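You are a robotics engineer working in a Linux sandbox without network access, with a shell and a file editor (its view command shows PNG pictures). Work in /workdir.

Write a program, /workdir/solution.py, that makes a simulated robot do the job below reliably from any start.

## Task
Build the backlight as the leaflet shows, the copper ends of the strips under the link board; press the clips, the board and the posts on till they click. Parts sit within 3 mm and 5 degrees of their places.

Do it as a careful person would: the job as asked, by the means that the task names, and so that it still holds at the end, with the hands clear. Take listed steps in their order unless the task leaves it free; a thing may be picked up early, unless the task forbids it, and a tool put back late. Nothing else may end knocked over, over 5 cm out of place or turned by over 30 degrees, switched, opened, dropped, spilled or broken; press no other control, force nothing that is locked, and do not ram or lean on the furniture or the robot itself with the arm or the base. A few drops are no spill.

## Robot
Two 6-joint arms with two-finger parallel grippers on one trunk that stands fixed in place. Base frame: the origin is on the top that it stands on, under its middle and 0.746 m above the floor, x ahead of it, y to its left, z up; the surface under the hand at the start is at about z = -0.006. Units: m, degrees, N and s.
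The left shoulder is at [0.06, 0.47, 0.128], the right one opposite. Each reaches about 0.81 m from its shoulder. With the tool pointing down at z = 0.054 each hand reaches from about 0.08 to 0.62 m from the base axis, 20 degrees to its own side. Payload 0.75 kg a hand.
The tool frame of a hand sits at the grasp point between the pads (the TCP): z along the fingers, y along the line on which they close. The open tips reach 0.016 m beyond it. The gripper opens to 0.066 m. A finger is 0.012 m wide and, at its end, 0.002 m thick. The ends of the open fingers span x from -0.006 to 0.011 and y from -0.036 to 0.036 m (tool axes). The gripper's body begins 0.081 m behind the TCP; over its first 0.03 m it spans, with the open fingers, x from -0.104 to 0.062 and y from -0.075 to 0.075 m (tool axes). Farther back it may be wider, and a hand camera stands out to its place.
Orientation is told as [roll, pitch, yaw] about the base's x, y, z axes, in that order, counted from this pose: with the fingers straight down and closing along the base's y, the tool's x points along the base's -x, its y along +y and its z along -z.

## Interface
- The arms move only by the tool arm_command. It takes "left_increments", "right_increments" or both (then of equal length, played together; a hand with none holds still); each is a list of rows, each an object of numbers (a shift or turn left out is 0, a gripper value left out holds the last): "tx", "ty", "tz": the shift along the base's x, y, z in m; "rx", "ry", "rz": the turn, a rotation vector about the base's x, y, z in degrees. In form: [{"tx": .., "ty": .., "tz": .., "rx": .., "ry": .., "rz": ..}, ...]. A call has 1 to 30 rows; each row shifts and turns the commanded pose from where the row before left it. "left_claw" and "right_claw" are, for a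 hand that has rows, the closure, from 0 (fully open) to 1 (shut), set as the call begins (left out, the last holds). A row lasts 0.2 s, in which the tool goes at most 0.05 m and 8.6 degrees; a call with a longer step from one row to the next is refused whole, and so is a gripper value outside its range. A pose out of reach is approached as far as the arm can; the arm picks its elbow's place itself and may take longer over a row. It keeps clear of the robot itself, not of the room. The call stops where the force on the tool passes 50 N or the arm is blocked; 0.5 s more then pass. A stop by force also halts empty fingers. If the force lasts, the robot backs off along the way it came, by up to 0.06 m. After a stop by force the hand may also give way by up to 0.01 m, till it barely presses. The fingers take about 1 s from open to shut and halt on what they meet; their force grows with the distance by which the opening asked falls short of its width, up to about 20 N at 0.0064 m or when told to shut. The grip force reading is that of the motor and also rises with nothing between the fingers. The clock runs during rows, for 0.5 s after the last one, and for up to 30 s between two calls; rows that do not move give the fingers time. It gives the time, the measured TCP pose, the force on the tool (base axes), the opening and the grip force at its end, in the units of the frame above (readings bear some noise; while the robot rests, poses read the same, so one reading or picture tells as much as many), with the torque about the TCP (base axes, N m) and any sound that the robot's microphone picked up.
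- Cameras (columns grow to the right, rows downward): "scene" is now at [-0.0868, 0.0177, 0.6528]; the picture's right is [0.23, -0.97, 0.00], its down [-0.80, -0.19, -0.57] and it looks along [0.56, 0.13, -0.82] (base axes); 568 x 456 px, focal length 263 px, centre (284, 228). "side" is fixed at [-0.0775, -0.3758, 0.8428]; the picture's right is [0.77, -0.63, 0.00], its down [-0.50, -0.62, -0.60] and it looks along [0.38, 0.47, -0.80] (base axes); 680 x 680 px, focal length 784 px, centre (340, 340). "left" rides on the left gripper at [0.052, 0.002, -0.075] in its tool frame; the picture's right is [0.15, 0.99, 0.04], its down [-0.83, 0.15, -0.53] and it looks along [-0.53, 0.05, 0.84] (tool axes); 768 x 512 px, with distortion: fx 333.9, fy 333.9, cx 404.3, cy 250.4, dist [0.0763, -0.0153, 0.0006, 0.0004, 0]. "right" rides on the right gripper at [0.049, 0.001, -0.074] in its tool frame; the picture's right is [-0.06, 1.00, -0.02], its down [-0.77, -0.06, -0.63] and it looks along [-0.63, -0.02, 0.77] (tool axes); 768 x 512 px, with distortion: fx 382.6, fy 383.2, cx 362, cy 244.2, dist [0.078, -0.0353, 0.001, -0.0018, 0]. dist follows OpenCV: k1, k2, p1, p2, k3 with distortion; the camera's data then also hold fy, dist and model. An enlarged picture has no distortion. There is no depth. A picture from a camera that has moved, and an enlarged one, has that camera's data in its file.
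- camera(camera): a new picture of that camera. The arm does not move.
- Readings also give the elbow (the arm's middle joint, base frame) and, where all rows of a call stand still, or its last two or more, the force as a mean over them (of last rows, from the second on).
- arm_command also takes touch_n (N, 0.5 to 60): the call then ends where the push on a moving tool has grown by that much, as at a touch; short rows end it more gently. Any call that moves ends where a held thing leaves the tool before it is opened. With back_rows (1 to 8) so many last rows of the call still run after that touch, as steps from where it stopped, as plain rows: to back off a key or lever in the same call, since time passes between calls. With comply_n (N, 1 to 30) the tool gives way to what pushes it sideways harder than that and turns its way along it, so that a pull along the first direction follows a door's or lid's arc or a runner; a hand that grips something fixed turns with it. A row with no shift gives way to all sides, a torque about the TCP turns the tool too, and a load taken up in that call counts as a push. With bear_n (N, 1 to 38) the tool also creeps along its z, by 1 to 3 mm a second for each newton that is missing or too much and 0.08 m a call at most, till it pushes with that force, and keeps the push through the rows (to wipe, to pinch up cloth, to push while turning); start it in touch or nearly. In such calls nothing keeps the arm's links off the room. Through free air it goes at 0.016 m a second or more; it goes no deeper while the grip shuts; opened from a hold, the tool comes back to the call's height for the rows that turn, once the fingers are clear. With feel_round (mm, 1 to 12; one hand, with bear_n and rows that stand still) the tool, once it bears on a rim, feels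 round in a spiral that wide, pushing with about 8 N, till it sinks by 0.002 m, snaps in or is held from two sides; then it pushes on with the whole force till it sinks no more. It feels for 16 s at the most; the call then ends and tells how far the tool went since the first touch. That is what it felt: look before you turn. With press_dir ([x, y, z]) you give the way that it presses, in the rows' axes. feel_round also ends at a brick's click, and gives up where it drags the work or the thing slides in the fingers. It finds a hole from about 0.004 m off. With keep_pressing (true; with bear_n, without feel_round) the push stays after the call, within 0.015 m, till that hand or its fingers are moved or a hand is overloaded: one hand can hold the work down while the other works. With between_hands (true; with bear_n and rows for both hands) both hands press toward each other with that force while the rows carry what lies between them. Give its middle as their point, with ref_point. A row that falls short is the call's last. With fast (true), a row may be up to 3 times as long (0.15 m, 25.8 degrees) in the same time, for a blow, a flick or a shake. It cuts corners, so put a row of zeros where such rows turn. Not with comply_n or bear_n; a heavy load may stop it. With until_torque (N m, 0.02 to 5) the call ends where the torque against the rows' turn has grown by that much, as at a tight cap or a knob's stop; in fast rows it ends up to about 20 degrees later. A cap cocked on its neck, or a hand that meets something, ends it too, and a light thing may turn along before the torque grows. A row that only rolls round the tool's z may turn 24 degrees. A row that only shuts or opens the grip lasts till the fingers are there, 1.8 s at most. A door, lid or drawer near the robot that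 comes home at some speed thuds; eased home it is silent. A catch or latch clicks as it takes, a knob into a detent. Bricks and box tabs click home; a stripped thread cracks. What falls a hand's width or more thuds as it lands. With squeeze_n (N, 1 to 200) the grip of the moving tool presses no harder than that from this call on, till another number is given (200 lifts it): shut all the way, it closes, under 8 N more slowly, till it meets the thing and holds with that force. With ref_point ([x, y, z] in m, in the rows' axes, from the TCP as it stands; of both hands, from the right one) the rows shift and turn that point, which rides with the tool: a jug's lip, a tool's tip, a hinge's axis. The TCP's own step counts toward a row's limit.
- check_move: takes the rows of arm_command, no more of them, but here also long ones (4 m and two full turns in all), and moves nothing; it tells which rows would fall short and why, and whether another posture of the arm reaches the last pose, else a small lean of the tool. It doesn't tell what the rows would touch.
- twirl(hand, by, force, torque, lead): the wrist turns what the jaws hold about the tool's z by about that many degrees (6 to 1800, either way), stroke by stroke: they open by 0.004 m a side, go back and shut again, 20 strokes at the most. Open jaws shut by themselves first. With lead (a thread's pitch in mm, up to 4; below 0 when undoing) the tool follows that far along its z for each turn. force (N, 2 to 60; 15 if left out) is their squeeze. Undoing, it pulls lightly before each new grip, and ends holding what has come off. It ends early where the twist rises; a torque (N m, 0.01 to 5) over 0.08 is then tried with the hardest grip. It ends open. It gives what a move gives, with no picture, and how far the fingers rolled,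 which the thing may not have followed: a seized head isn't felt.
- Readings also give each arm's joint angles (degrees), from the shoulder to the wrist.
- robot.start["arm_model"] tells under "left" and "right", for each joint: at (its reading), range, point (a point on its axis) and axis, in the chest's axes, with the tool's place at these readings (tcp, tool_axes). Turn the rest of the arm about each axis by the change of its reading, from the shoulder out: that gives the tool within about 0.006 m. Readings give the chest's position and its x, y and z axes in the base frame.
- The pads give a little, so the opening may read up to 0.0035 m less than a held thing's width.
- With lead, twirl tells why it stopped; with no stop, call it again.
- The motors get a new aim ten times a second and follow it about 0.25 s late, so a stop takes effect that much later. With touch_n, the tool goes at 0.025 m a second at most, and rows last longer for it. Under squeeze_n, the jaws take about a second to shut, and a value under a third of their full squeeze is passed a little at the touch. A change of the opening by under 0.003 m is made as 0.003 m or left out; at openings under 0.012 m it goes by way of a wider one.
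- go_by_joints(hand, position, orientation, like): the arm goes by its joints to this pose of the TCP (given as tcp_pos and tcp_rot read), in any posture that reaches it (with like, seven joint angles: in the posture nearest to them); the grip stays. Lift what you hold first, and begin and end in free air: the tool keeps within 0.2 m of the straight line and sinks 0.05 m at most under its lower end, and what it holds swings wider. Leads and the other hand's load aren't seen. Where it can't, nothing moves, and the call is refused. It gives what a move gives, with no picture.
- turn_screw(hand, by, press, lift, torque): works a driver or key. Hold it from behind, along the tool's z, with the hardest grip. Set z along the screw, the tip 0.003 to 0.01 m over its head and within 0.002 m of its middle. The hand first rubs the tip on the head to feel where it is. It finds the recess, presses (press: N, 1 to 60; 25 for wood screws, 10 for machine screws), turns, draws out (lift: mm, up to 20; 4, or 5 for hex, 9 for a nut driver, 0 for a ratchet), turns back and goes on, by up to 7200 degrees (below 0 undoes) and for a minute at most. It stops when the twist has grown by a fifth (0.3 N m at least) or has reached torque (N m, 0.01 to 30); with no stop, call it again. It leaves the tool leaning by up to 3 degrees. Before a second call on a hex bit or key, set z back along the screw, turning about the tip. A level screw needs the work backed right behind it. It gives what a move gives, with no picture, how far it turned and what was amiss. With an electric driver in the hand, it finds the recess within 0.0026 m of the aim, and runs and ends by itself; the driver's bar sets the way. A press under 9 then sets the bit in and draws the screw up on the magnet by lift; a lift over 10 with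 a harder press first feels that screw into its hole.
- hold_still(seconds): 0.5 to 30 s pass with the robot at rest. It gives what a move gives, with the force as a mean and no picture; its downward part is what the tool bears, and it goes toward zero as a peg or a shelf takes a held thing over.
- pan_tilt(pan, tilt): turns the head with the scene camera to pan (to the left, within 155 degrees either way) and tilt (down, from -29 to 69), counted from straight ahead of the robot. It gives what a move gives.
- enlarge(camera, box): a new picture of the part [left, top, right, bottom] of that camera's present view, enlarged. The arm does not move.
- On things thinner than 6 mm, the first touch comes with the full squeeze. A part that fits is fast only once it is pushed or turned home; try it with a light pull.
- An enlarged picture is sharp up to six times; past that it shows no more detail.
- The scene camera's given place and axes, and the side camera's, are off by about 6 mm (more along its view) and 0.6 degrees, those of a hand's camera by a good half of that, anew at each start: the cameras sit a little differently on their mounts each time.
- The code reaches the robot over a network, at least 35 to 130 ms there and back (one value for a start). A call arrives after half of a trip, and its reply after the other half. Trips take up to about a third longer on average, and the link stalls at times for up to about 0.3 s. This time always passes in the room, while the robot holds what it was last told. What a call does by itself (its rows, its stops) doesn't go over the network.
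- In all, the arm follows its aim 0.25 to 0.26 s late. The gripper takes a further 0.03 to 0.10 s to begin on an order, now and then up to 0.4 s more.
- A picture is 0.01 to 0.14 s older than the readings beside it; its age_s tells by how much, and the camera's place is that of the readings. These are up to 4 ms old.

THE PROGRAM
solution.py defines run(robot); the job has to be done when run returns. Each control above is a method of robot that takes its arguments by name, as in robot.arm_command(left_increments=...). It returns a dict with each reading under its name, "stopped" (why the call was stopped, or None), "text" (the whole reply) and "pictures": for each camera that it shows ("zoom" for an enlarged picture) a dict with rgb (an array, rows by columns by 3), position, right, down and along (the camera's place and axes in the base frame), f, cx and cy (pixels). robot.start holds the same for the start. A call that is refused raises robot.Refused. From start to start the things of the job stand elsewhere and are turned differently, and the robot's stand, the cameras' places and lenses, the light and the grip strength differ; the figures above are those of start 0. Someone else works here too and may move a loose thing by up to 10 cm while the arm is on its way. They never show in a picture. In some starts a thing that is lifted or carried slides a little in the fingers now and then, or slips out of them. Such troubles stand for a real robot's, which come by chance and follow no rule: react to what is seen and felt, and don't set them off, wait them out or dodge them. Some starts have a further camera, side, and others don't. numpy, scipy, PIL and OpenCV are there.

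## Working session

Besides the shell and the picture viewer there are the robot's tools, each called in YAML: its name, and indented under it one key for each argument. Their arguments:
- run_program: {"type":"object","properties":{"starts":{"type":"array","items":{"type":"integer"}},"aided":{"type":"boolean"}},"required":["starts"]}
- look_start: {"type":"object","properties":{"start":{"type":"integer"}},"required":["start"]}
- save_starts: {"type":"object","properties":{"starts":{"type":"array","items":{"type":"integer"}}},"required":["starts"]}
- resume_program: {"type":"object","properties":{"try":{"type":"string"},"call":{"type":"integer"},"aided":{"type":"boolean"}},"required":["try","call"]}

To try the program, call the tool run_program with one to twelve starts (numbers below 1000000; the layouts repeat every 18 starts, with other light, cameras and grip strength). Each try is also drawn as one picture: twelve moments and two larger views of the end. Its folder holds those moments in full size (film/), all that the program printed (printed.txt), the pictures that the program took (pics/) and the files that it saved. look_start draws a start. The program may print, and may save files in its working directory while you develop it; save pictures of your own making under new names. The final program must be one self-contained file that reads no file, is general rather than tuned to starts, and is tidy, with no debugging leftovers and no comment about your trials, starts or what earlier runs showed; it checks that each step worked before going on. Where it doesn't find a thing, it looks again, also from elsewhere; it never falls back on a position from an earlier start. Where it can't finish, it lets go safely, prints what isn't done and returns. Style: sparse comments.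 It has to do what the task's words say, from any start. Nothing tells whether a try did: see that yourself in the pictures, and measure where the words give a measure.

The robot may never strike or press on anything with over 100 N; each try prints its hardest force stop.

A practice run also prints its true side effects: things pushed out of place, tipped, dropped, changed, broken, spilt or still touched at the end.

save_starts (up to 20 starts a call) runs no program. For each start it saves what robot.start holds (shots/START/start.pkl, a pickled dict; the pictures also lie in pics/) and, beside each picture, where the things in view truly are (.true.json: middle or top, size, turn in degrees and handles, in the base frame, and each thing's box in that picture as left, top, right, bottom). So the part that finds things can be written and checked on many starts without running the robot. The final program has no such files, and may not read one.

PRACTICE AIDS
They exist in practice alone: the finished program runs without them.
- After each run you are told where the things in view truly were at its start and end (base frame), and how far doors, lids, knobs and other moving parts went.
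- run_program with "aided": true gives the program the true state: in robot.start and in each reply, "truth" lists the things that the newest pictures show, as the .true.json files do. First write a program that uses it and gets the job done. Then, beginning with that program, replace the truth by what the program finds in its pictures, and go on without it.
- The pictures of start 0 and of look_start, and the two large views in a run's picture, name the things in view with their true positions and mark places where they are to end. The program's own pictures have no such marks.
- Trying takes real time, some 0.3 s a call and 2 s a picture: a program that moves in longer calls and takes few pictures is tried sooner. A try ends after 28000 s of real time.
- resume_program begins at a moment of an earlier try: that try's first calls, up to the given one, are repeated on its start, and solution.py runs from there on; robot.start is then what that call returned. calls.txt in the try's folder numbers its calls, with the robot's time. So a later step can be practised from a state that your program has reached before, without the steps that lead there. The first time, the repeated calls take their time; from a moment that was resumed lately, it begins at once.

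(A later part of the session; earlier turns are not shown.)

View /workdir/v/scenes0.png

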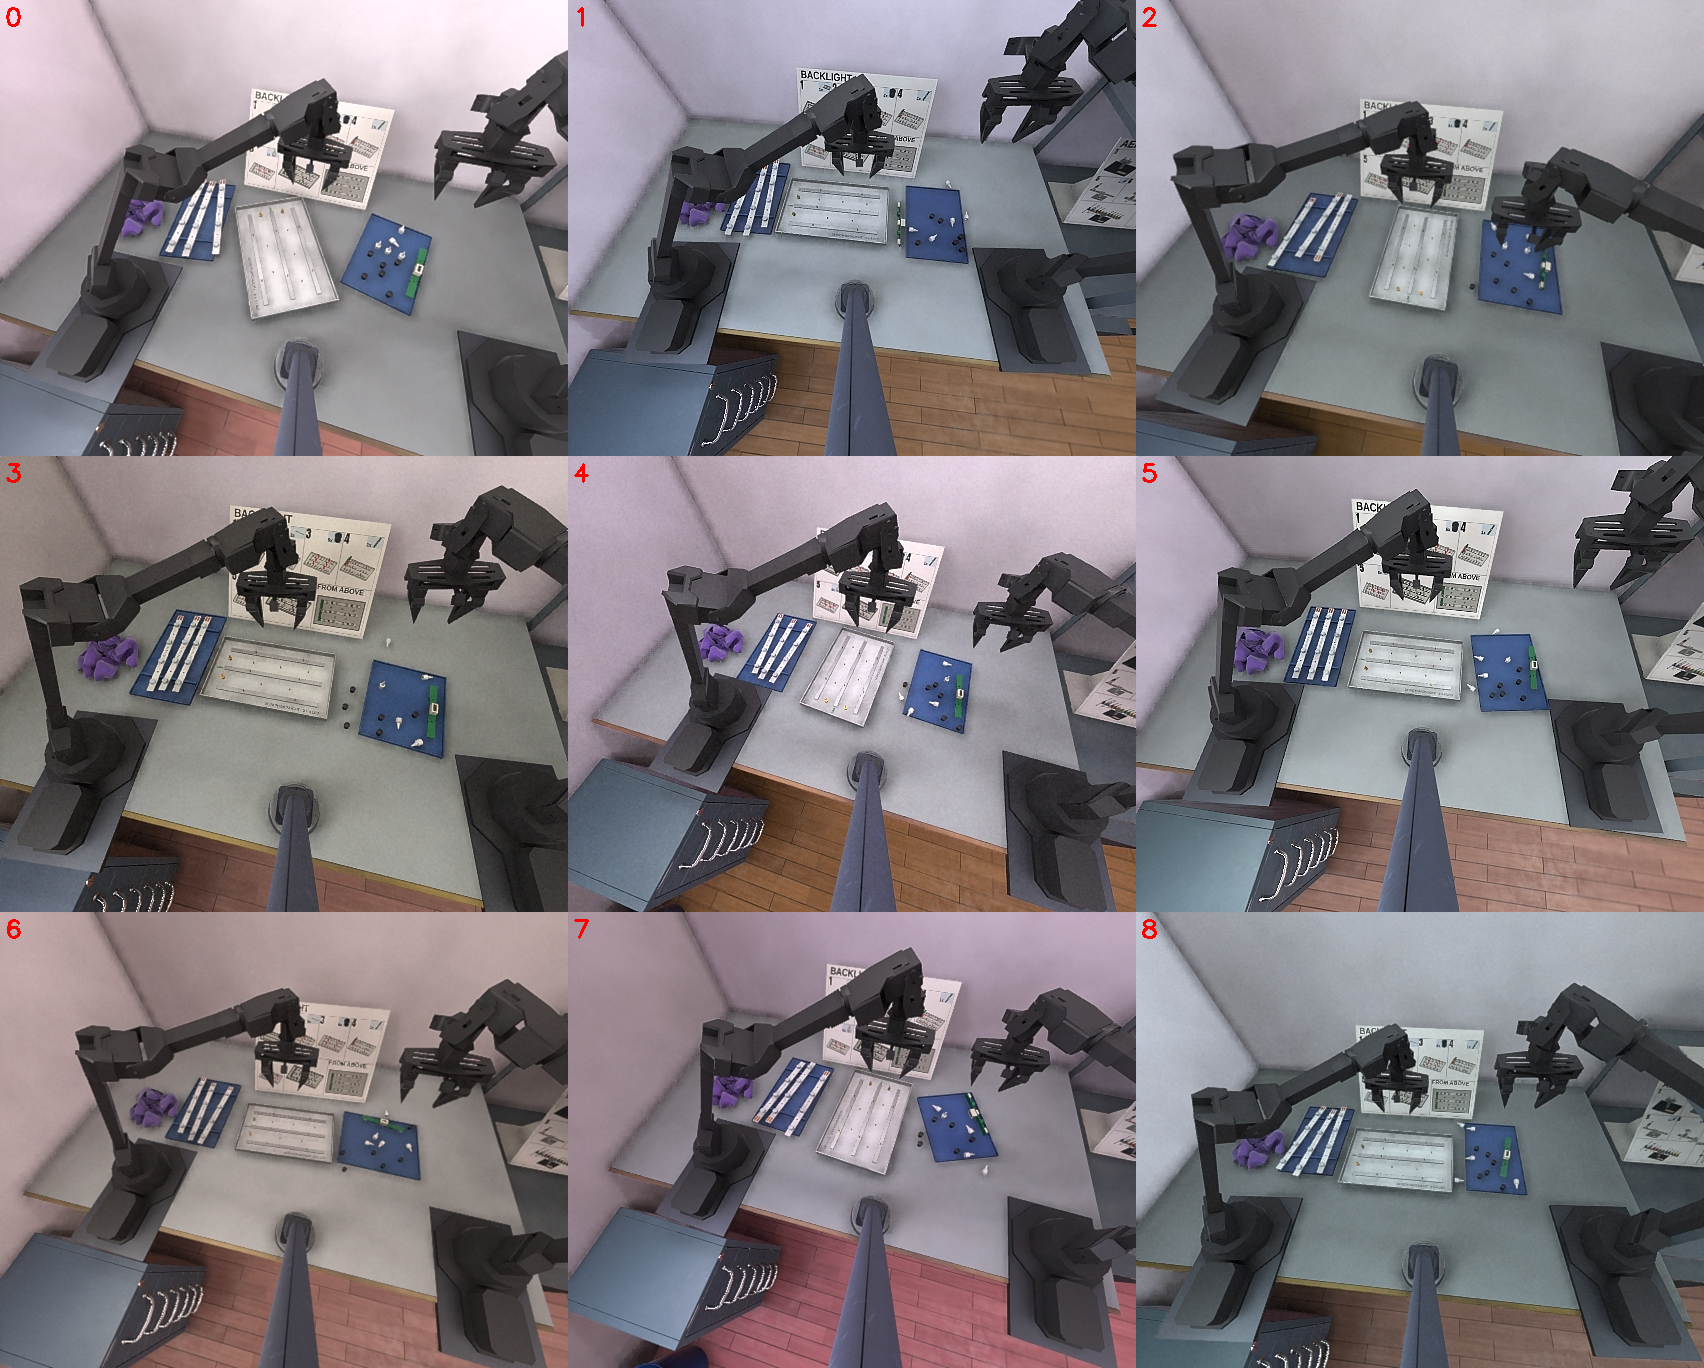

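View /workdir/v/scenes1.png

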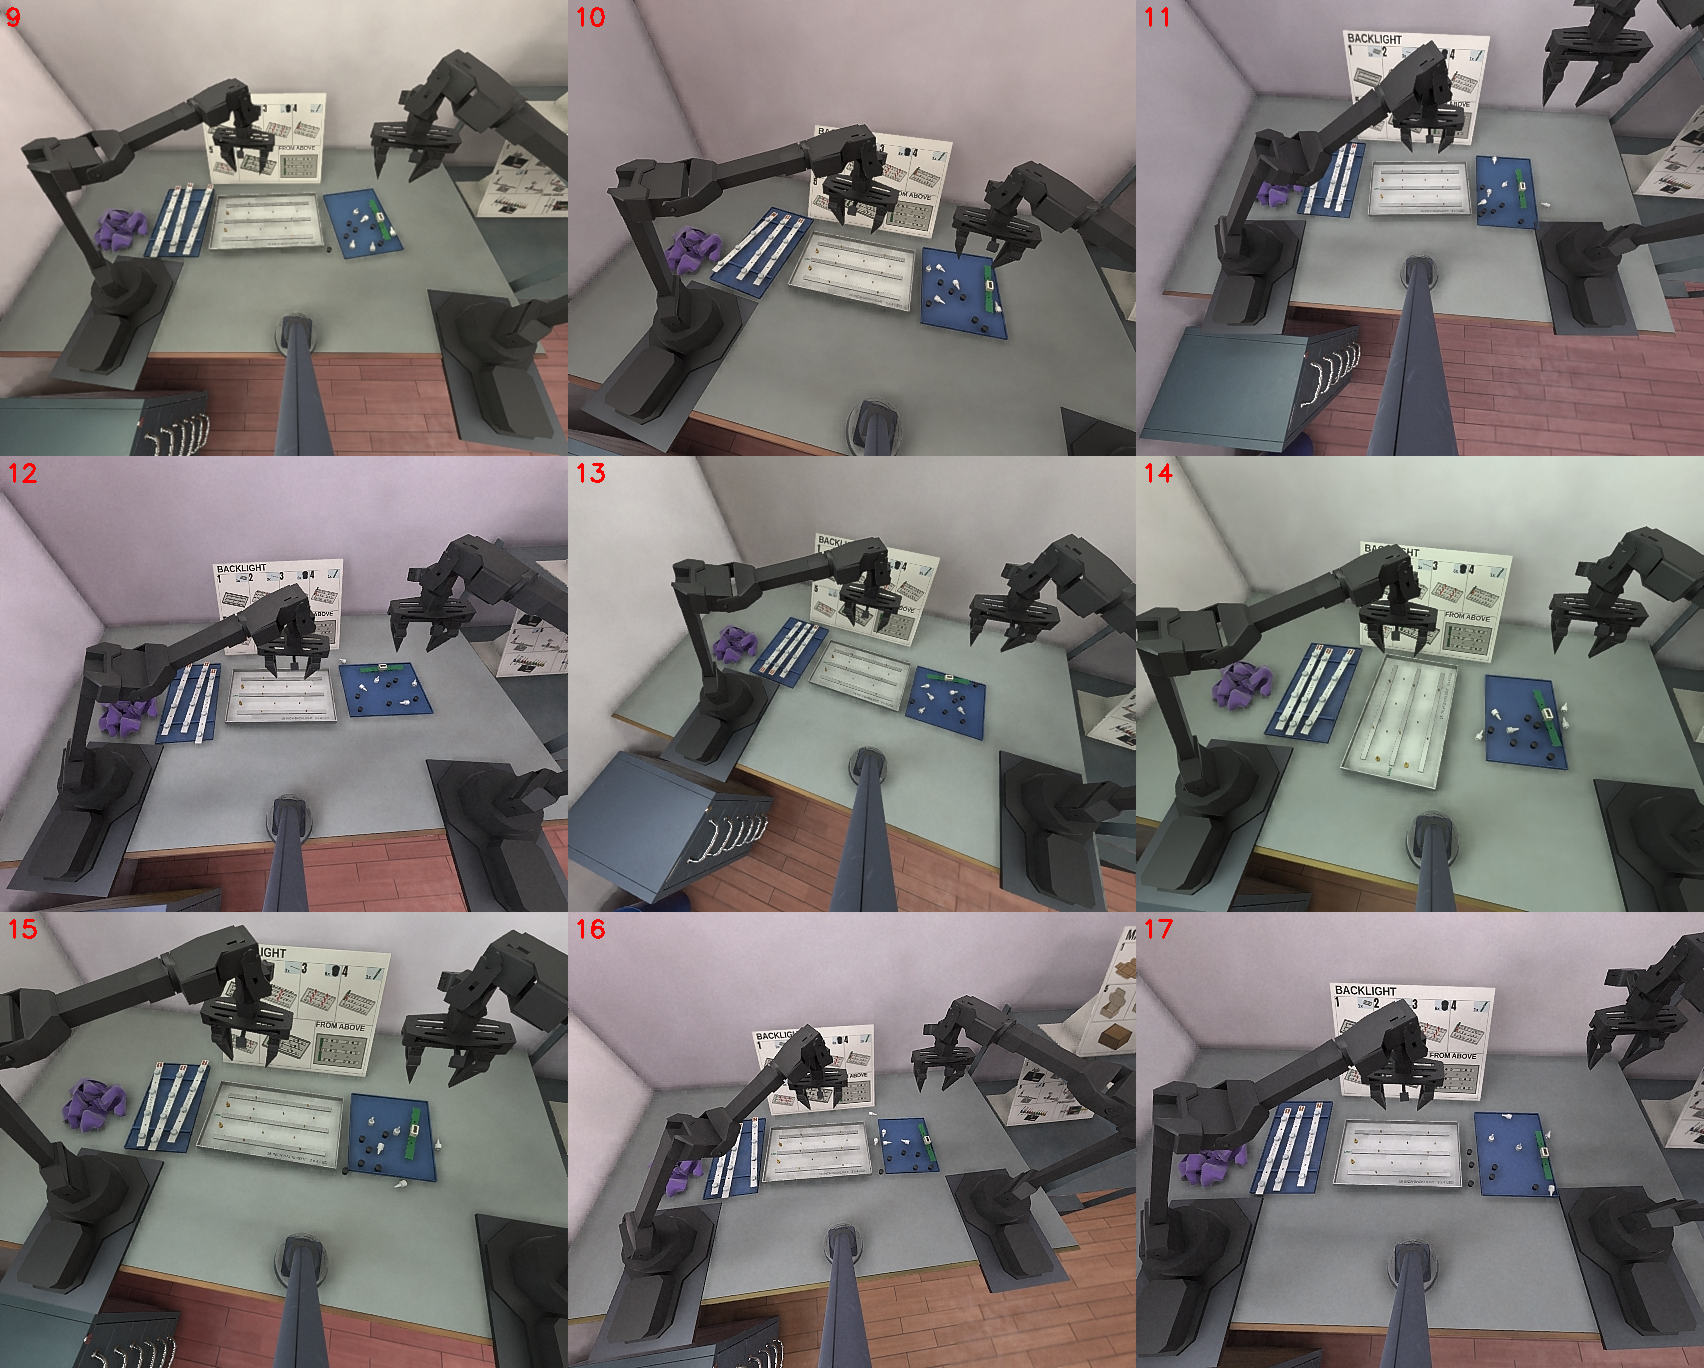

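```bash
cd /workdir; cat > dump2.py <<'E'
import pickle,json,glob,sys
import numpy as np
def things(s):
    seen={}
    for f in glob.glob(f'shots/{s}/pics/*.true.json'):
        for t in json.load(open(f))['things']:
            seen[(t['name'],tuple(t['centre']))]=t
    return [t for k,t in sorted(seen.items())]
if __name__=='__main__':
  for s in map(int,sys.argv[1:]):
    d=pickle.load(open(f'shots/{s}/start.pkl','rb'))
    T=things(s)
    g=lambda n:[t for t in T if t['name'].endswith(n)]
    p=g('pan')[0];b=g('board')[0]
    print(s,'side' in d['pictures'],'pan',p['centre'][:2],p['size'][0],p['yaw'],p['foot_top_z'][0],'| strips',[(t['centre'][0],t['centre'][1],int(t['yaw'])) for t in g('strip')],'| clips',[t['tilt'] for t in g('clip')],'posts',[t['tilt'] for t in g('post')],'board',b['centre'][:2],b['yaw'],b['tilt'], len(T))
E
python3 dump2.py $(seq 0 19)
cat > solution.py <<'E'
import numpy as np, pickle
def run(robot):
    print(robot.start.keys(), [a for a in dir(robot)])
    r=robot.arm_command(left_increments=[{'tx':0,'ty':0.04,'tz':0.01}]*8, right_increments=[{'tx':0,'ty':-0.02,'tz':0.0}]*8)
    print(r['text'], r.keys(), r['pictures'].keys())
    r=robot.enlarge(camera='scene',box=[240,85,400,215])
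    print(r['text'], r.keys(), {k:(v if k!='rgb' else v.shape) for k,v in r['pictures']['zoom'].items()})
    r=robot.enlarge(camera='scene',box=[245,85,325,160])
    r=robot.enlarge(camera='scene',box=[315,95,400,170])
    r=robot.enlarge(camera='scene',box=[240,135,330,205])
    r=robot.enlarge(camera='scene',box=[320,150,390,215])
    print({k:(v if k!='rgb' else v.shape) for k,v in r['pictures']['zoom'].items()})
    r=robot.enlarge(camera='scene',box=[225,190,350,325])
    r=robot.enlarge(camera='scene',box=[335,210,440,320])
    r=robot.enlarge(camera='scene',box=[150,170,245,265])
    print(r.get('truth'))
    r=robot.camera(camera='left')
    print(r['text'], r.keys(), r['pictures'].keys())
E
```

```text
0 True pan [0.283, 0.109] 0.361 -154.0 -0.006 | strips [(0.346, 0.385, -173), (0.348, 0.429, -176), (0.367, 0.33, -163)] | clips [0, 0, 0, 0, 0, 0] posts [0, 0, 0, 90, 90] board [0.304, -0.271] 73.0 0 16
1 True pan [0.292, 0.069] 0.348 -96.0 -0.008 | strips [(0.333, 0.341, 179), (0.334, 0.392, 175), (0.363, 0.297, -178)] | clips [0, 0, 0, 0, 0, 0] posts [90, 90, 90, 90, 90] board [0.246, -0.146] -94.0 94 16
2 True pan [0.312, 0.112] 0.318 2.0 -0.002 | strips [(0.31, 0.503, 179), (0.351, 0.387, 0), (0.352, 0.433, 175)] | clips [0, 0, 0, 0, 0, 0] posts [87, 0, 0, 90, 90] board [0.341, -0.243] -96.0 94 16
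3 True pan [0.329, 0.098] 0.331 -95.0 -0.002 | strips [(0.376, 0.408, -180), (0.382, 0.331, 176), (0.382, 0.366, 175)] | clips [0, 0, 0, 0, 0, 0] posts [90, 90, 0, 90, 90] board [0.273, -0.322] 79.0 0 16
4 True pan [0.299, 0.13] 0.345 -5.0 -0.005 | strips [(0.324, 0.359, 175), (0.328, 0.413, 180), (0.34, 0.46, -174)] | clips [0, 0, 0, 0, 0, 0] posts [85, 90, 90, 0, 90] board [0.31, -0.229] 91.0 0 16
5 True pan [0.254, 0.057] 0.33 -94.0 -0.005 | strips [(0.316, 0.296, 178), (0.317, 0.341, 179), (0.319, 0.386, 178)] | clips [0, 0, 0, 0, 0, 0] posts [90, 90, 0, 89, 90] board [0.269, -0.327] 85.0 0 16
6 True pan [0.311, 0.097] 0.314 -85.0 -0.001 | strips [(0.322, 0.356, 177), (0.325, 0.41, -175), (0.343, 0.457, -174)] | clips [0, 0, 0, 0, 0, 0] posts [90, 90, 90, 90, 87] board [0.425, -0.222] 171.0 0 16
7 True pan [0.311, 0.089] 0.36 176.0 -0.005 | strips [(0.314, 0.301, 173), (0.332, 0.416, -11), (0.342, 0.375, -10)] | clips [0, 0, 0, 0, 0, 0] posts [87, 90, 87, 0, 87] board [0.421, -0.251] 115.0 94 16
8 True pan [0.31, 0.085] 0.345 -94.0 -0.009 | strips [(0.376, 0.377, 169), (0.39, 0.324, 177), (0.395, 0.43, 165)] | clips [0, 0, 0, 0, 0, 0] posts [90, 90, 89, 90, 88] board [0.328, -0.265] 73.0 0 16
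9 True pan [0.349, 0.131] 0.359 -81.0 -0.005 | strips [(0.318, 0.472, -174), (0.339, 0.363, -179), (0.34, 0.426, -172)] | clips [0, 0, 0, 0, 0, 0] posts [90, 90, 90, 90, 0] board [0.397, -0.248] 104.0 0 16
10 True pan [0.35, 0.153] 0.331 -85.0 -0.001 | strips [(0.341, 0.505, 170), (0.343, 0.44, 177), (0.344, 0.388, 178)] | clips [0, 0, 0, 0, 0, 0] posts [87, 87, 87, 0, 90] board [0.411, -0.216] 92.0 0 16
11 True pan [0.287, 0.001] 0.328 -89.0 -0.007 | strips [(0.324, 0.353, 178), (0.333, 0.25, 175), (0.344, 0.288, 175)] | clips [0, 0, 0, 0, 0, 0] posts [90, 88, 87, 0, 87] board [0.287, -0.339] -92.0 0 16
12 True pan [0.355, 0.043] 0.33 -86.0 -0.008 | strips [(0.312, 0.272, -176), (0.333, 0.37, -179), (0.343, 0.313, 179)] | clips [0, 0, 0, 0, 0, 0] posts [90, 90, 90, 0, 87] board [0.48, -0.297] -171.0 0 16
13 True pan [0.295, 0.108] 0.317 -93.0 -0.01 | strips [(0.319, 0.427, -7), (0.32, 0.39, -8), (0.323, 0.352, 174)] | clips [0, 0, 0, 0, 0, 0] posts [90, 90, 90, 90, 90] board [0.366, -0.188] -172.0 0 16
14 True pan [0.295, 0.094] 0.367 -6.0 -0.008 | strips [(0.348, 0.375, 177), (0.354, 0.321, 171), (0.361, 0.408, 178)] | clips [0, 0, 0, 0, 0, 0] posts [90, 90, 90, 90, 90] board [0.322, -0.275] 100.0 0 16
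15 True pan [0.322, 0.121] 0.344 -90.0 -0.01 | strips [(0.331, 0.409, -176), (0.334, 0.462, -168), (0.361, 0.362, 180)] | clips [0, 0, 0, 0, 0, 0] posts [90, 90, 90, 0, 0] board [0.353, -0.232] 81.0 0 16
16 True pan [0.315, 0.056] 0.356 -92.0 -0.004 | strips [(0.325, 0.349, 180), (0.34, 0.386, -179), (0.35, 0.281, -174)] | clips [0, 0, 0, 0, 0, 0] posts [90, 90, 90, 90, 87] board [0.304, -0.339] 89.0 0 16
17 True pan [0.281, 0.029] 0.318 -93.0 -0.008 | strips [(0.305, 0.361, 176), (0.313, 0.322, 177), (0.323, 0.269, 178)] | clips [0, 0, 0, 0, 0, 0] posts [86, 0, 0, 90, 90] board [0.263, -0.351] 87.0 0 16
18 True pan [0.283, 0.109] 0.361 -154.0 -0.006 | strips [(0.346, 0.385, -173), (0.348, 0.429, -176), (0.367, 0.33, -163)] | clips [0, 0, 0, 0, 0, 0] posts [0, 0, 0, 90, 90] board [0.304, -0.271] 73.0 0 16
19 True pan [0.292, 0.069] 0.348 -96.0 -0.008 | strips [(0.333, 0.341, 179), (0.334, 0.392, 175), (0.363, 0.297, -178)] | clips [0, 0, 0, 0, 0, 0] posts [90, 90, 90, 90, 90] board [0.246, -0.146] -94.0 94 16
```

run_program:
  starts: [0]
  aided: true

```text
start 0: the program ran to its end; ended at 3 s after 10 calls; force stops 0; side effects: none; picture: runs/002_start0/film.png
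truly, at the start (base frame, m): backlight pan middle [0.283, 0.109, 0.008], turned -154.0 degrees; backlight strip middle [0.348, 0.429, 0.012], turned -176.0 degrees; backlight strip middle [0.346, 0.385, 0.012], turned -173.0 degrees; backlight strip middle [0.367, 0.33, 0.012], turned -163.0 degrees; black strip clip middle [0.254, -0.13, 0.006], turned 130.0 degrees; black strip clip middle [0.273, -0.177, 0.006], turned 80.0 degrees; black strip clip middle [0.218, -0.197, 0.006], turned -140.0 degrees; black strip clip middle [0.33, -0.144, 0.006], turned -161.0 degrees; black strip clip middle [0.301, -0.179, 0.006], turned 114.0 degrees; black strip clip middle [0.319, -0.219, 0.006], turned -1.0 degrees; white diffuser post middle [0.363, -0.164, 0.013], turned 87.0 degrees; white diffuser post middle [0.352, -0.193, 0.013], turned -118.0 degrees; white diffuser post middle [0.344, -0.231, 0.013], turned 166.0 degrees; white diffuser post middle [0.444, -0.235, 0.005], turned -112.0 degrees; white diffuser post middle [0.385, -0.212, 0.005], turned -81.0 degrees; green link board middle [0.304, -0.271, 0.01], turned 73.0 degrees
truly, at the end (base frame, m): backlight pan middle [0.283, 0.109, 0.008], turned -154.0 degrees; backlight strip middle [0.348, 0.429, 0.012], turned -176.0 degrees; backlight strip middle [0.346, 0.385, 0.012], turned -173.0 degrees; backlight strip middle [0.367, 0.33, 0.012], turned -163.0 degrees; black strip clip middle [0.254, -0.13, 0.006], turned 130.0 degrees; black strip clip middle [0.273, -0.177, 0.006], turned 80.0 degrees; black strip clip middle [0.218, -0.197, 0.006], turned -140.0 degrees; black strip clip middle [0.33, -0.144, 0.006], turned -161.0 degrees; black strip clip middle [0.301, -0.179, 0.006], turned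 114.0 degrees; black strip clip middle [0.319, -0.219, 0.006], turned -1.0 degrees; white diffuser post middle [0.363, -0.164, 0.013], turned 87.0 degrees; white diffuser post middle [0.352, -0.193, 0.013], turned -118.0 degrees; white diffuser post middle [0.344, -0.231, 0.013], turned 166.0 degrees; white diffuser post middle [0.444, -0.235, 0.005], turned -112.0 degrees; white diffuser post middle [0.385, -0.212, 0.005], turned -81.0 degrees; green link board middle [0.304, -0.271, 0.01], turned 73.0 degrees
name': 'backlight pan', 'centre': [0.283, 0.109, 0.008], 'size': [0.361, 0.223, 0.028], 'yaw': -154.0, 'tilt': 0, 'foot_top_z': [-0.006, 0.022]}, {'name': 'backlight strip', 'centre': [0.348, 0.429, 0.012], 'size': [0.298, 0.019, 0.011], 'yaw': -176.0, 'tilt': 0, 'foot_top_z': [0.006, 0.017]}, {'name': 'backlight strip', 'centre': [0.346, 0.385, 0.012], 'size': [0.298, 0.019, 0.011], 'yaw': -173.0, 'tilt': 0, 'foot_top_z': [0.006, 0.017]}, {'name': 'backlight strip', 'centre': [0.367, 0.33, 0.012], 'size': [0.298, 0.019, 0.011], 'yaw': -163.0, 'tilt': 0, 'foot_top_z': [0.006, 0.017]}, {'name': 'black strip clip', 'centre': [0.254, -0.13, 0.006], 'size': [0.016, 0.016, 0.016], 'yaw': 130.0, 'tilt': 0, 'foot_top_z': [-0.002, 0.014]}, {'name': 'black strip clip', 'centre': [0.273, -0.177, 0.006], 'size': [0.016, 0.016, 0.016], 'yaw': 80.0, 'tilt': 0, 'foot_top_z': [-0.002, 0.014]}, {'name': 'black strip clip', 'centre': [0.218, -0.197, 0.006], 'size': [0.016, 0.016, 0.016], 'yaw': -140.0, 'tilt': 0, 'foot_top_z': [-0.002, 0.014]}, {'name': 'black strip clip', 'centre': [0.33, -0.144, 0.006], 'size': [0.016, 0.016, 0.016], 'yaw': -161.0, 'tilt': 0, 'foot_top_z': [-0.002, 0.014]}, {'name': 'black strip clip', 'centre': [0.301, -0.179, 0.006], 'size': [0.016, 0.016, 0.016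], 'yaw': 114.0, 'tilt': 0, 'foot_top_z': [-0.002, 0.014]}, {'name': 'black strip clip', 'centre': [0.319, -0.219, 0.006], 'size': [0.016, 0.016, 0.016], 'yaw': -1.0, 'tilt': 0, 'foot_top_z': [-0.002, 0.014]}, {'name': 'white diffuser post', 'centre': [0.363, -0.164, 0.013], 'size': [0.015, 0.015, 0.03], 'yaw': 87.0, 'tilt': 0, 'foot_top_z': [-0.002, 0.028]}, {'name': 'white diffuser post', 'centre': [0.352, -0.193, 0.013], 'size': [0.015, 0.015, 0.03], 'yaw': -118.0, 'tilt': 0, 'foot_top_z': [-0.002, 0.028]}, {'name': 'white diffuser post', 'centre': [0.344, -0.231, 0.013], 'size': [0.015, 0.015, 0.03], 'yaw': 166.0, 'tilt': 0, 'foot_top_z': [-0.002, 0.028]}, {'name': 'white diffuser post', 'centre': [0.444, -0.235, 0.005], 'size': [0.015, 0.015, 0.03], 'yaw': -112.0, 'tilt': 90, 'foot_top_z': [-0.002, 0.013]}, {'name': 'white diffuser post', 'centre': [0.385, -0.212, 0.005], 'size': [0.015, 0.015, 0.03], 'yaw': -81.0, 'tilt': 90, 'foot_top_z': [-0.002, 0.013]}, {'name': 'green link board', 'centre': [0.304, -0.271, 0.01], 'size': [0.019, 0.166, 0.024], 'yaw': 73.0, 'tilt': 0, 'foot_top_z': [-0.002, 0.022]}]
taken dict_keys(['stopped', 'text', 'taken', 'truth', 'pictures']) dict_keys(['left'])
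```

```bash
cd /workdir; ls -R runs/002_start0; cut -c1-600 runs/002_start0/printed.txt; cat runs/002_start0/calls.txt | cut -c1-200
```

```text
runs/002_start0:
calls.txt
film
film.png
pics
printed.txt
solution.py

runs/002_start0/film:
00_0s.png
01_0s.png
02_0s.png
03_0s.png
04_0s.png
05_0s.png
06_3s.png
07_3s.png
08_3s.png
09_3s.png
10_3s.png
11_3s.png

runs/002_start0/pics:
000_left.json
000_left.png
000_right.json
000_right.png
000_scene.json
000_scene.png
000_side.json
000_side.png
002_zoom.json
002_zoom.png
003_zoom.json
003_zoom.png
004_zoom.json
004_zoom.png
005_zoom.json
005_zoom.png
006_zoom.json
006_zoom.png
007_zoom.json
007_zoom.png
008_zoom.json
008_zoom.png
009_zoom.json
009_zoom.png
010_left.json
010_left.png
dict_keys(['stopped', 'text', 't', 'left_tcp_pos', 'left_tcp_rot', 'left_ft_force', 'left_torque', 'left_gripper_width', 'left_grip_force', 'left_joint angles', 'left_elbow', 'right_tcp_pos', 'right_tcp_rot', 'right_ft_force', 'right_torque', 'right_gripper_width', 'right_grip_force', 'right_joint angles', 'right_elbow', 'chest position', 'chest axes', 'head pan, tilt', 'truth', 'pictures', 'arm_model']) ['Refused', '__class__', '__copy__', '__deepcopy__', '__delattr__', '__dict__', '__dir__', '__doc__', '__eq__', '__firstlineno__', '__format__', '__ge__', '__getattr__', '__getattribute__', '_
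t: 2.2
left_tcp_pos: [0.3506, 0.3786, 0.3153]
left_tcp_rot: [0.2, 1.0, -0.3]
left_ft_force: [4.2, -2.4, 2.9]
left_torque: [-0.02, -0.03, 0.05]
left_gripper_width: 0.066
left_grip_force: 0.1
left_joint angles: [17.4, -7.6, 0.0, 81.8, 0.1, 106.9, 17.1]
left_elbow: [0.0789, 0.4641, 0.4332]
right_tcp_pos: [0.2834, -0.3711, 0.3245]
right_tcp_rot: [-0.5, 0.6, 0.1]
right_ft_force: [3.0, 2.1, 3.1]
right_torque: [0.06, -0.03, -0.02]
right_gripper_width: 0.066
right_grip_force: 0.1
right_joint angles: [24.0, -18.4, 0.0, 90.4, -0.2, 108.8, 23.8]
right_elbow: [0.025, -0.486, 0.431]
left joints allow a turn about the tool's z of: [190.0, -150.0]
right joints allow a turn about the tool's z of: [150.0, -190.0]
chest position: [0.0, -0.0, 0.128]
chest axes: [[1.0, 0.0, 0.0], [0.0, 1.0, 0.0], [0.0, 0.0, 1.0]]
head pan, tilt: [13.6, 55.1] dict_keys(['stopped', 'text', 't', 'left_tcp_pos', 'left_tcp_rot', 'left_ft_force', 'left_torque', 'left_gripper_width', 'left_grip_force', 'left_joint angles', 'left_elbow', 'right_tcp_pos', 'right_tcp_rot', 'right_ft_force', 'right_torque', 'right_gripper_width', 'right_grip_force', 'right_joint angles', 'right_elbow', "left joints allow a turn about the tool's z of", "right joints allow a turn about the tool's z of", 'chest position', 'chest axes', 'head pan, tilt', 'truth', 'pictures']) dict_keys([])
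3.51 times; it has an f, cx and cy of its own dict_keys(['stopped', 'text', '3.51 times; it has an f, cx and cy of its own', 'truth', 'pictures']) {'position': array([-0.0868,  0.0177,  0.6528]), 'right': array([ 0.2348, -0.972 ,  0.    ]), 'down': array([-0.7969, -0.1925, -0.5727]), 'along': array([ 0.5566,  0.1345, -0.8198]), 'f': 921.6, 'cx': 157.7, 'cy': 501.6, 'age_s': 0.021, 'rgb': (456, 568, 3)}
{'position': array([-0.0868,  0.0177,  0.6528]), 'right': array([ 0.2348, -0.972 ,  0.    ]), 'down': array([-0.7969, -0.1925, -0.5727]), 'along': array([ 0.5566,  0.1345, -0.8198]), 'f': 1843.3, 'cx': -214.1, 'cy': 547.2, 'age_s': 0.042, 'rgb': (456, 568, 3)}
[{'name': 'backlight pan', 'centre': [0.283, 0.109, 0.008], 'size': [0.361, 0.223, 0.028], 'yaw': -154.0, 'tilt': 0, 'foot_top_z': [-0.006, 0.022]}, {'name': 'backlight strip', 'centre': [0.348, 0.429, 0.012], 'size': [0.298, 0.019, 0.011], 'yaw': -176.0, 'tilt': 0, 'foot_top_z': [0.006, 0.017]}, {'name': 'backlight strip', 'centre': [0.346, 0.385, 0.012], 'size': [0.298, 0.019, 0.011], 'yaw': -173.0, 'tilt': 0, 'foot_top_z': [0.006, 0.017]}, {'name': 'backlight strip', 'centre': [0.367, 0.33, 0.012], 'size': [0.298, 0.019, 0.011], 'yaw': -163.0, 'tilt': 0, 'foot_top_z': [0.006, 0.017]}, {'nam
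taken dict_keys(['stopped', 'text', 'taken', 'truth', 'pictures']) dict_keys(['left'])
1 2.2 s arm_command
2 2.3 s enlarge
3 2.5 s enlarge
4 2.6 s enlarge
5 2.7 s enlarge
6 2.9 s enlarge
7 3.0 s enlarge
8 3.1 s enlarge
9 3.2 s enlarge
10 3.3 s camera
```

```bash
cd /workdir; cat > mont.py <<'E'
import sys,cv2,numpy as np
# usage: mont.py out cols scale files...
out,cols,sc=sys.argv[1],int(sys.argv[2]),float(sys.argv[3])
ims=[]
for f in sys.argv[4:]:
    im=cv2.imread(f)
    im=cv2.resize(im,None,fx=sc,fy=sc,interpolation=cv2.INTER_AREA if sc<1 else cv2.INTER_CUBIC)
    cv2.putText(im,f.split('/')[-1][:-4],(3,14),0,0.5,(0,255,255),1)
    ims.append(im)
h=max(i.shape[0] for i in ims);w=max(i.shape[1] for i in ims)
rows=(len(ims)+cols-1)//cols
G=np.zeros((rows*h,cols*w,3),np.uint8)
for k,i in enumerate(ims):
    G[k//cols*h:k//cols*h+i.shape[0],k%cols*w:k%cols*w+i.shape[1]]=i
cv2.imwrite(out,G)
E
python3 mont.py v/a.png 3 1 runs/002_start0/pics/00[2-9]_zoom.png
```

```text
(no output)
```

View /workdir/v/a.png

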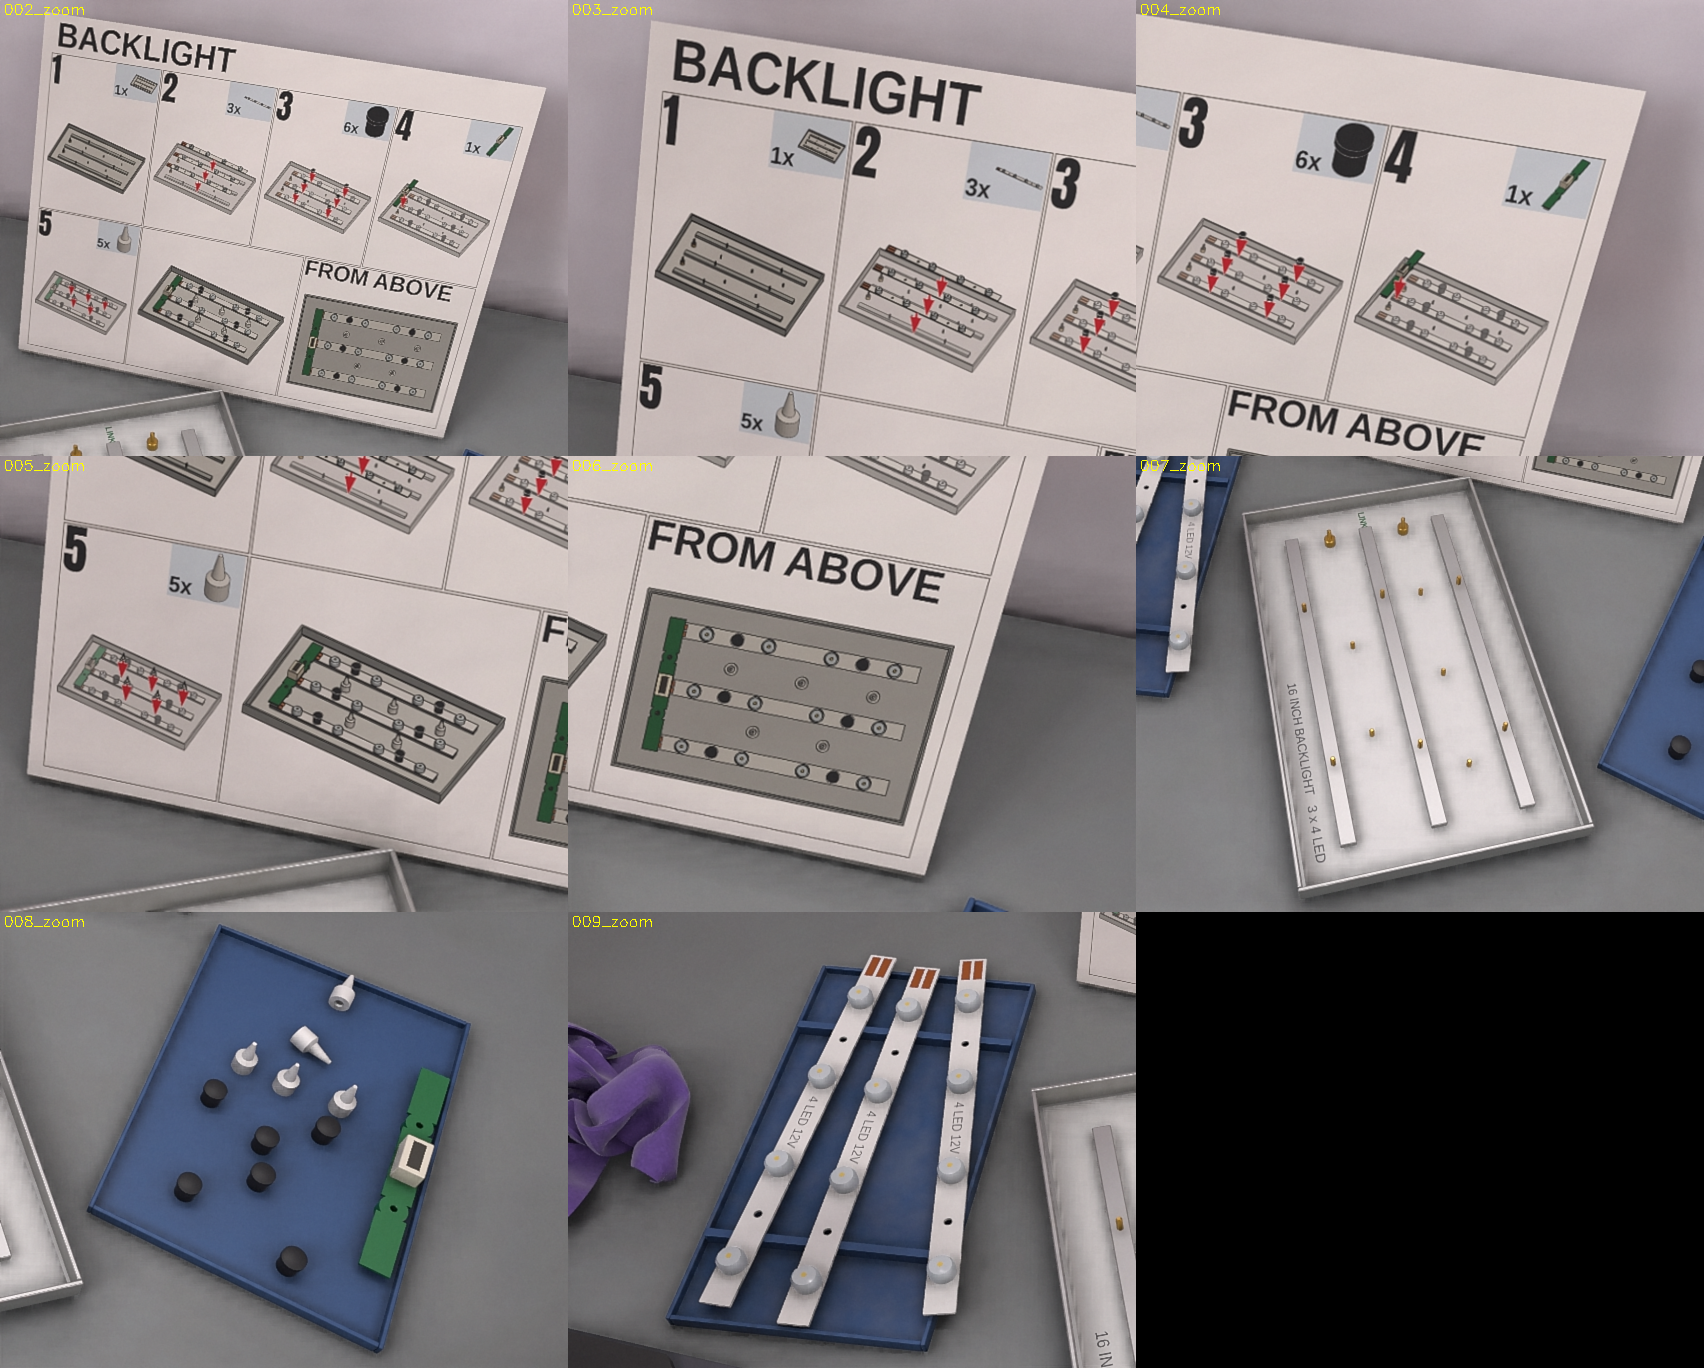

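View /workdir/runs/002_start0/film.png

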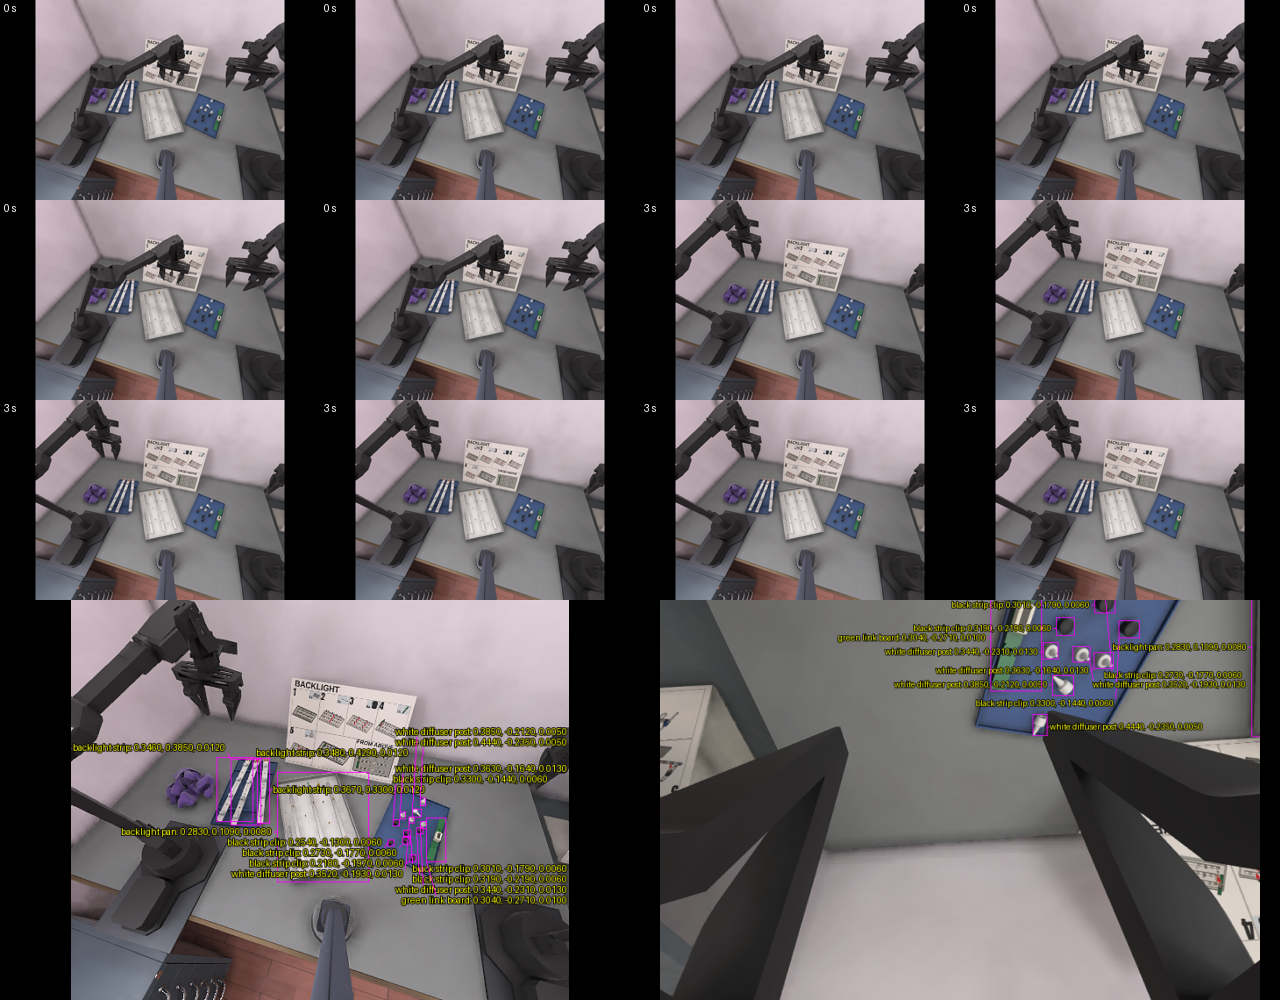

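```bash
cd /workdir; mkdir -p exp; cat > exp/base.py <<'E'
import numpy as np, pickle, time, cv2
from scipy.spatial.transform import Rotation as Rot
np.set_printoptions(precision=4,suppress=True,linewidth=200)
R0=np.diag([-1.,1,-1])
def ori(r=0,p=0,y=0): return Rot.from_euler('xyz',[r,p,y],degrees=True).as_matrix()@R0
LOG=[]
class Arm:
    def __init__(s,robot,name):
        s.robot,s.name=robot,name; s.take(robot.start); s.cp=s.p.copy(); s.cR=s.R.copy()
    def take(s,r):
        n=s.name; s.r=r
        s.p=np.array(r[n+'_tcp_pos']); s.R=ori(*r[n+'_tcp_rot']); s.f=np.array(r[n+'_ft_force']); s.q=np.array(r[n+'_joint angles']); s.w=r[n+'_gripper_width']
    def rows(s,rows,claw=None,**kw):
        a={s.name+'_increments':[dict(zip(('tx','ty','tz','rx','ry','rz'),map(float,x))) for x in rows]}
        if claw is not None: a[s.name+'_claw']=claw
        r=s.robot.arm_command(**a,**kw); s.take(r)
        for x in rows:
            s.cp=s.cp+x[:3]; s.cR=Rot.from_rotvec(x[3:],degrees=True).as_matrix()@s.cR
        if r['stopped']: print('STOPPED',r['stopped'])
        return r
    def by(s,d,w=(0,0,0),n=None,step=0.03,**kw):
        d=np.array(d,float);w=np.array(w,float)
        n=n or max(1,int(np.ceil(max(np.linalg.norm(d)/step,np.linalg.norm(w)/8))))
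        row=np.r_[d,w]/n
        while n>0:
            r=s.rows([row]*min(n,30),**kw); n-=30
            if r['stopped']: break
        return r
    def to(s,p,R,it=1,**kw):
        for i in range(it):
            r=s.by(np.array(p)-s.p,Rot.from_matrix(R@s.R.T).as_rotvec(degrees=True),**kw)
        return r
    def pic(s,tag='',cam=None,box=None):
        cam=cam or s.name
        r=s.robot.enlarge(camera=cam,box=[int(b) for b in box]) if box is not None else s.robot.camera(camera=cam)
        p=list(r['pictures'].values())[0]
        LOG.append(dict(tag=tag,cam=cam,arm=s.name,pic=p,p=s.p,R=s.R,q=s.q,f=s.f,w=s.w,cp=s.cp,cR=s.cR,truth=r.get('truth')))
        return p
def save(): pickle.dump(LOG,open('log.pkl','wb'))
def proj(p,X):
    d=np.array(X)-p['position']; z=d@p['along']
    return np.array([p['cx']+p['f']*(d@p['right'])/z,p['cy']+p['f']*(d@p['down'])/z])
E
cat > exp/e1.py <<'E'
def run(robot):
    import os; print(os.getcwd(), os.cpu_count())
    t0=time.time()
    L=Arm(robot,'left');A=Arm(robot,'right')
    L.to([0.33,0.38,0.15],ori()); L.pic('strips')
    L.to([0.25,0.38,0.07],ori()); L.pic('strips')
    L.to([0.40,0.38,0.07],ori()); L.pic('strips')
    L.to([0.35,0.45,0.3],ori())
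    sp=robot.start['pictures']['side']
    for X in ([0.283,0.109,0],):
        u=proj(sp,X); A.pic('side',cam='side',box=[u[0]-140,u[1]-140,u[0]+140,u[1]+140])
    A.pic('scene',cam='scene',box=[215,195,370,320])
    for pos,o in [([0.25,0.08,0.2],(0,0,0)),([0.17,0.05,0.15],(0,0,26)),([0.17,0.05,0.07],(0,0,26)),([0.3,0.12,0.07],(0,0,26)),([0.3,0.03,0.15],(0,0,90)),([0.33,0.05,0.10],(0,0,116)),([0.38,0.1,0.12],(0,0,170)),([0.25,0.08,0.2],(0,20,30)),([0.25,0.15,0.15],(0,0,-60))]:
        A.to(pos,ori(*o)); print(pos,o,A.p,A.r['right_tcp_rot'],A.q,A.f,time.time()-t0); A.pic('pan')
    A.to([0.24,0.09,0.07],ori(0,0,26)); A.pic('step')
    for ax in range(3):
        for sg in (1,-1):
            for k in range(6):
                d=np.zeros(3);d[ax]=sg*0.001
                A.by(d); print(ax,sg,A.cp,A.p,A.r['right_tcp_rot'],A.q,A.f,round(time.time()-t0,1))
                if k%2: A.pic('step')
    A.to([0.24,-0.18,0.08],ori()); A.pic('parts')
    A.to([0.30,-0.22,0.06],ori()); A.pic('parts')
    A.to([0.31,-0.22,0.06],ori(0,0,-100)); A.pic('parts')
    save()
E
cat exp/base.py exp/e1.py > solution.py
```

```text
(no output)
```

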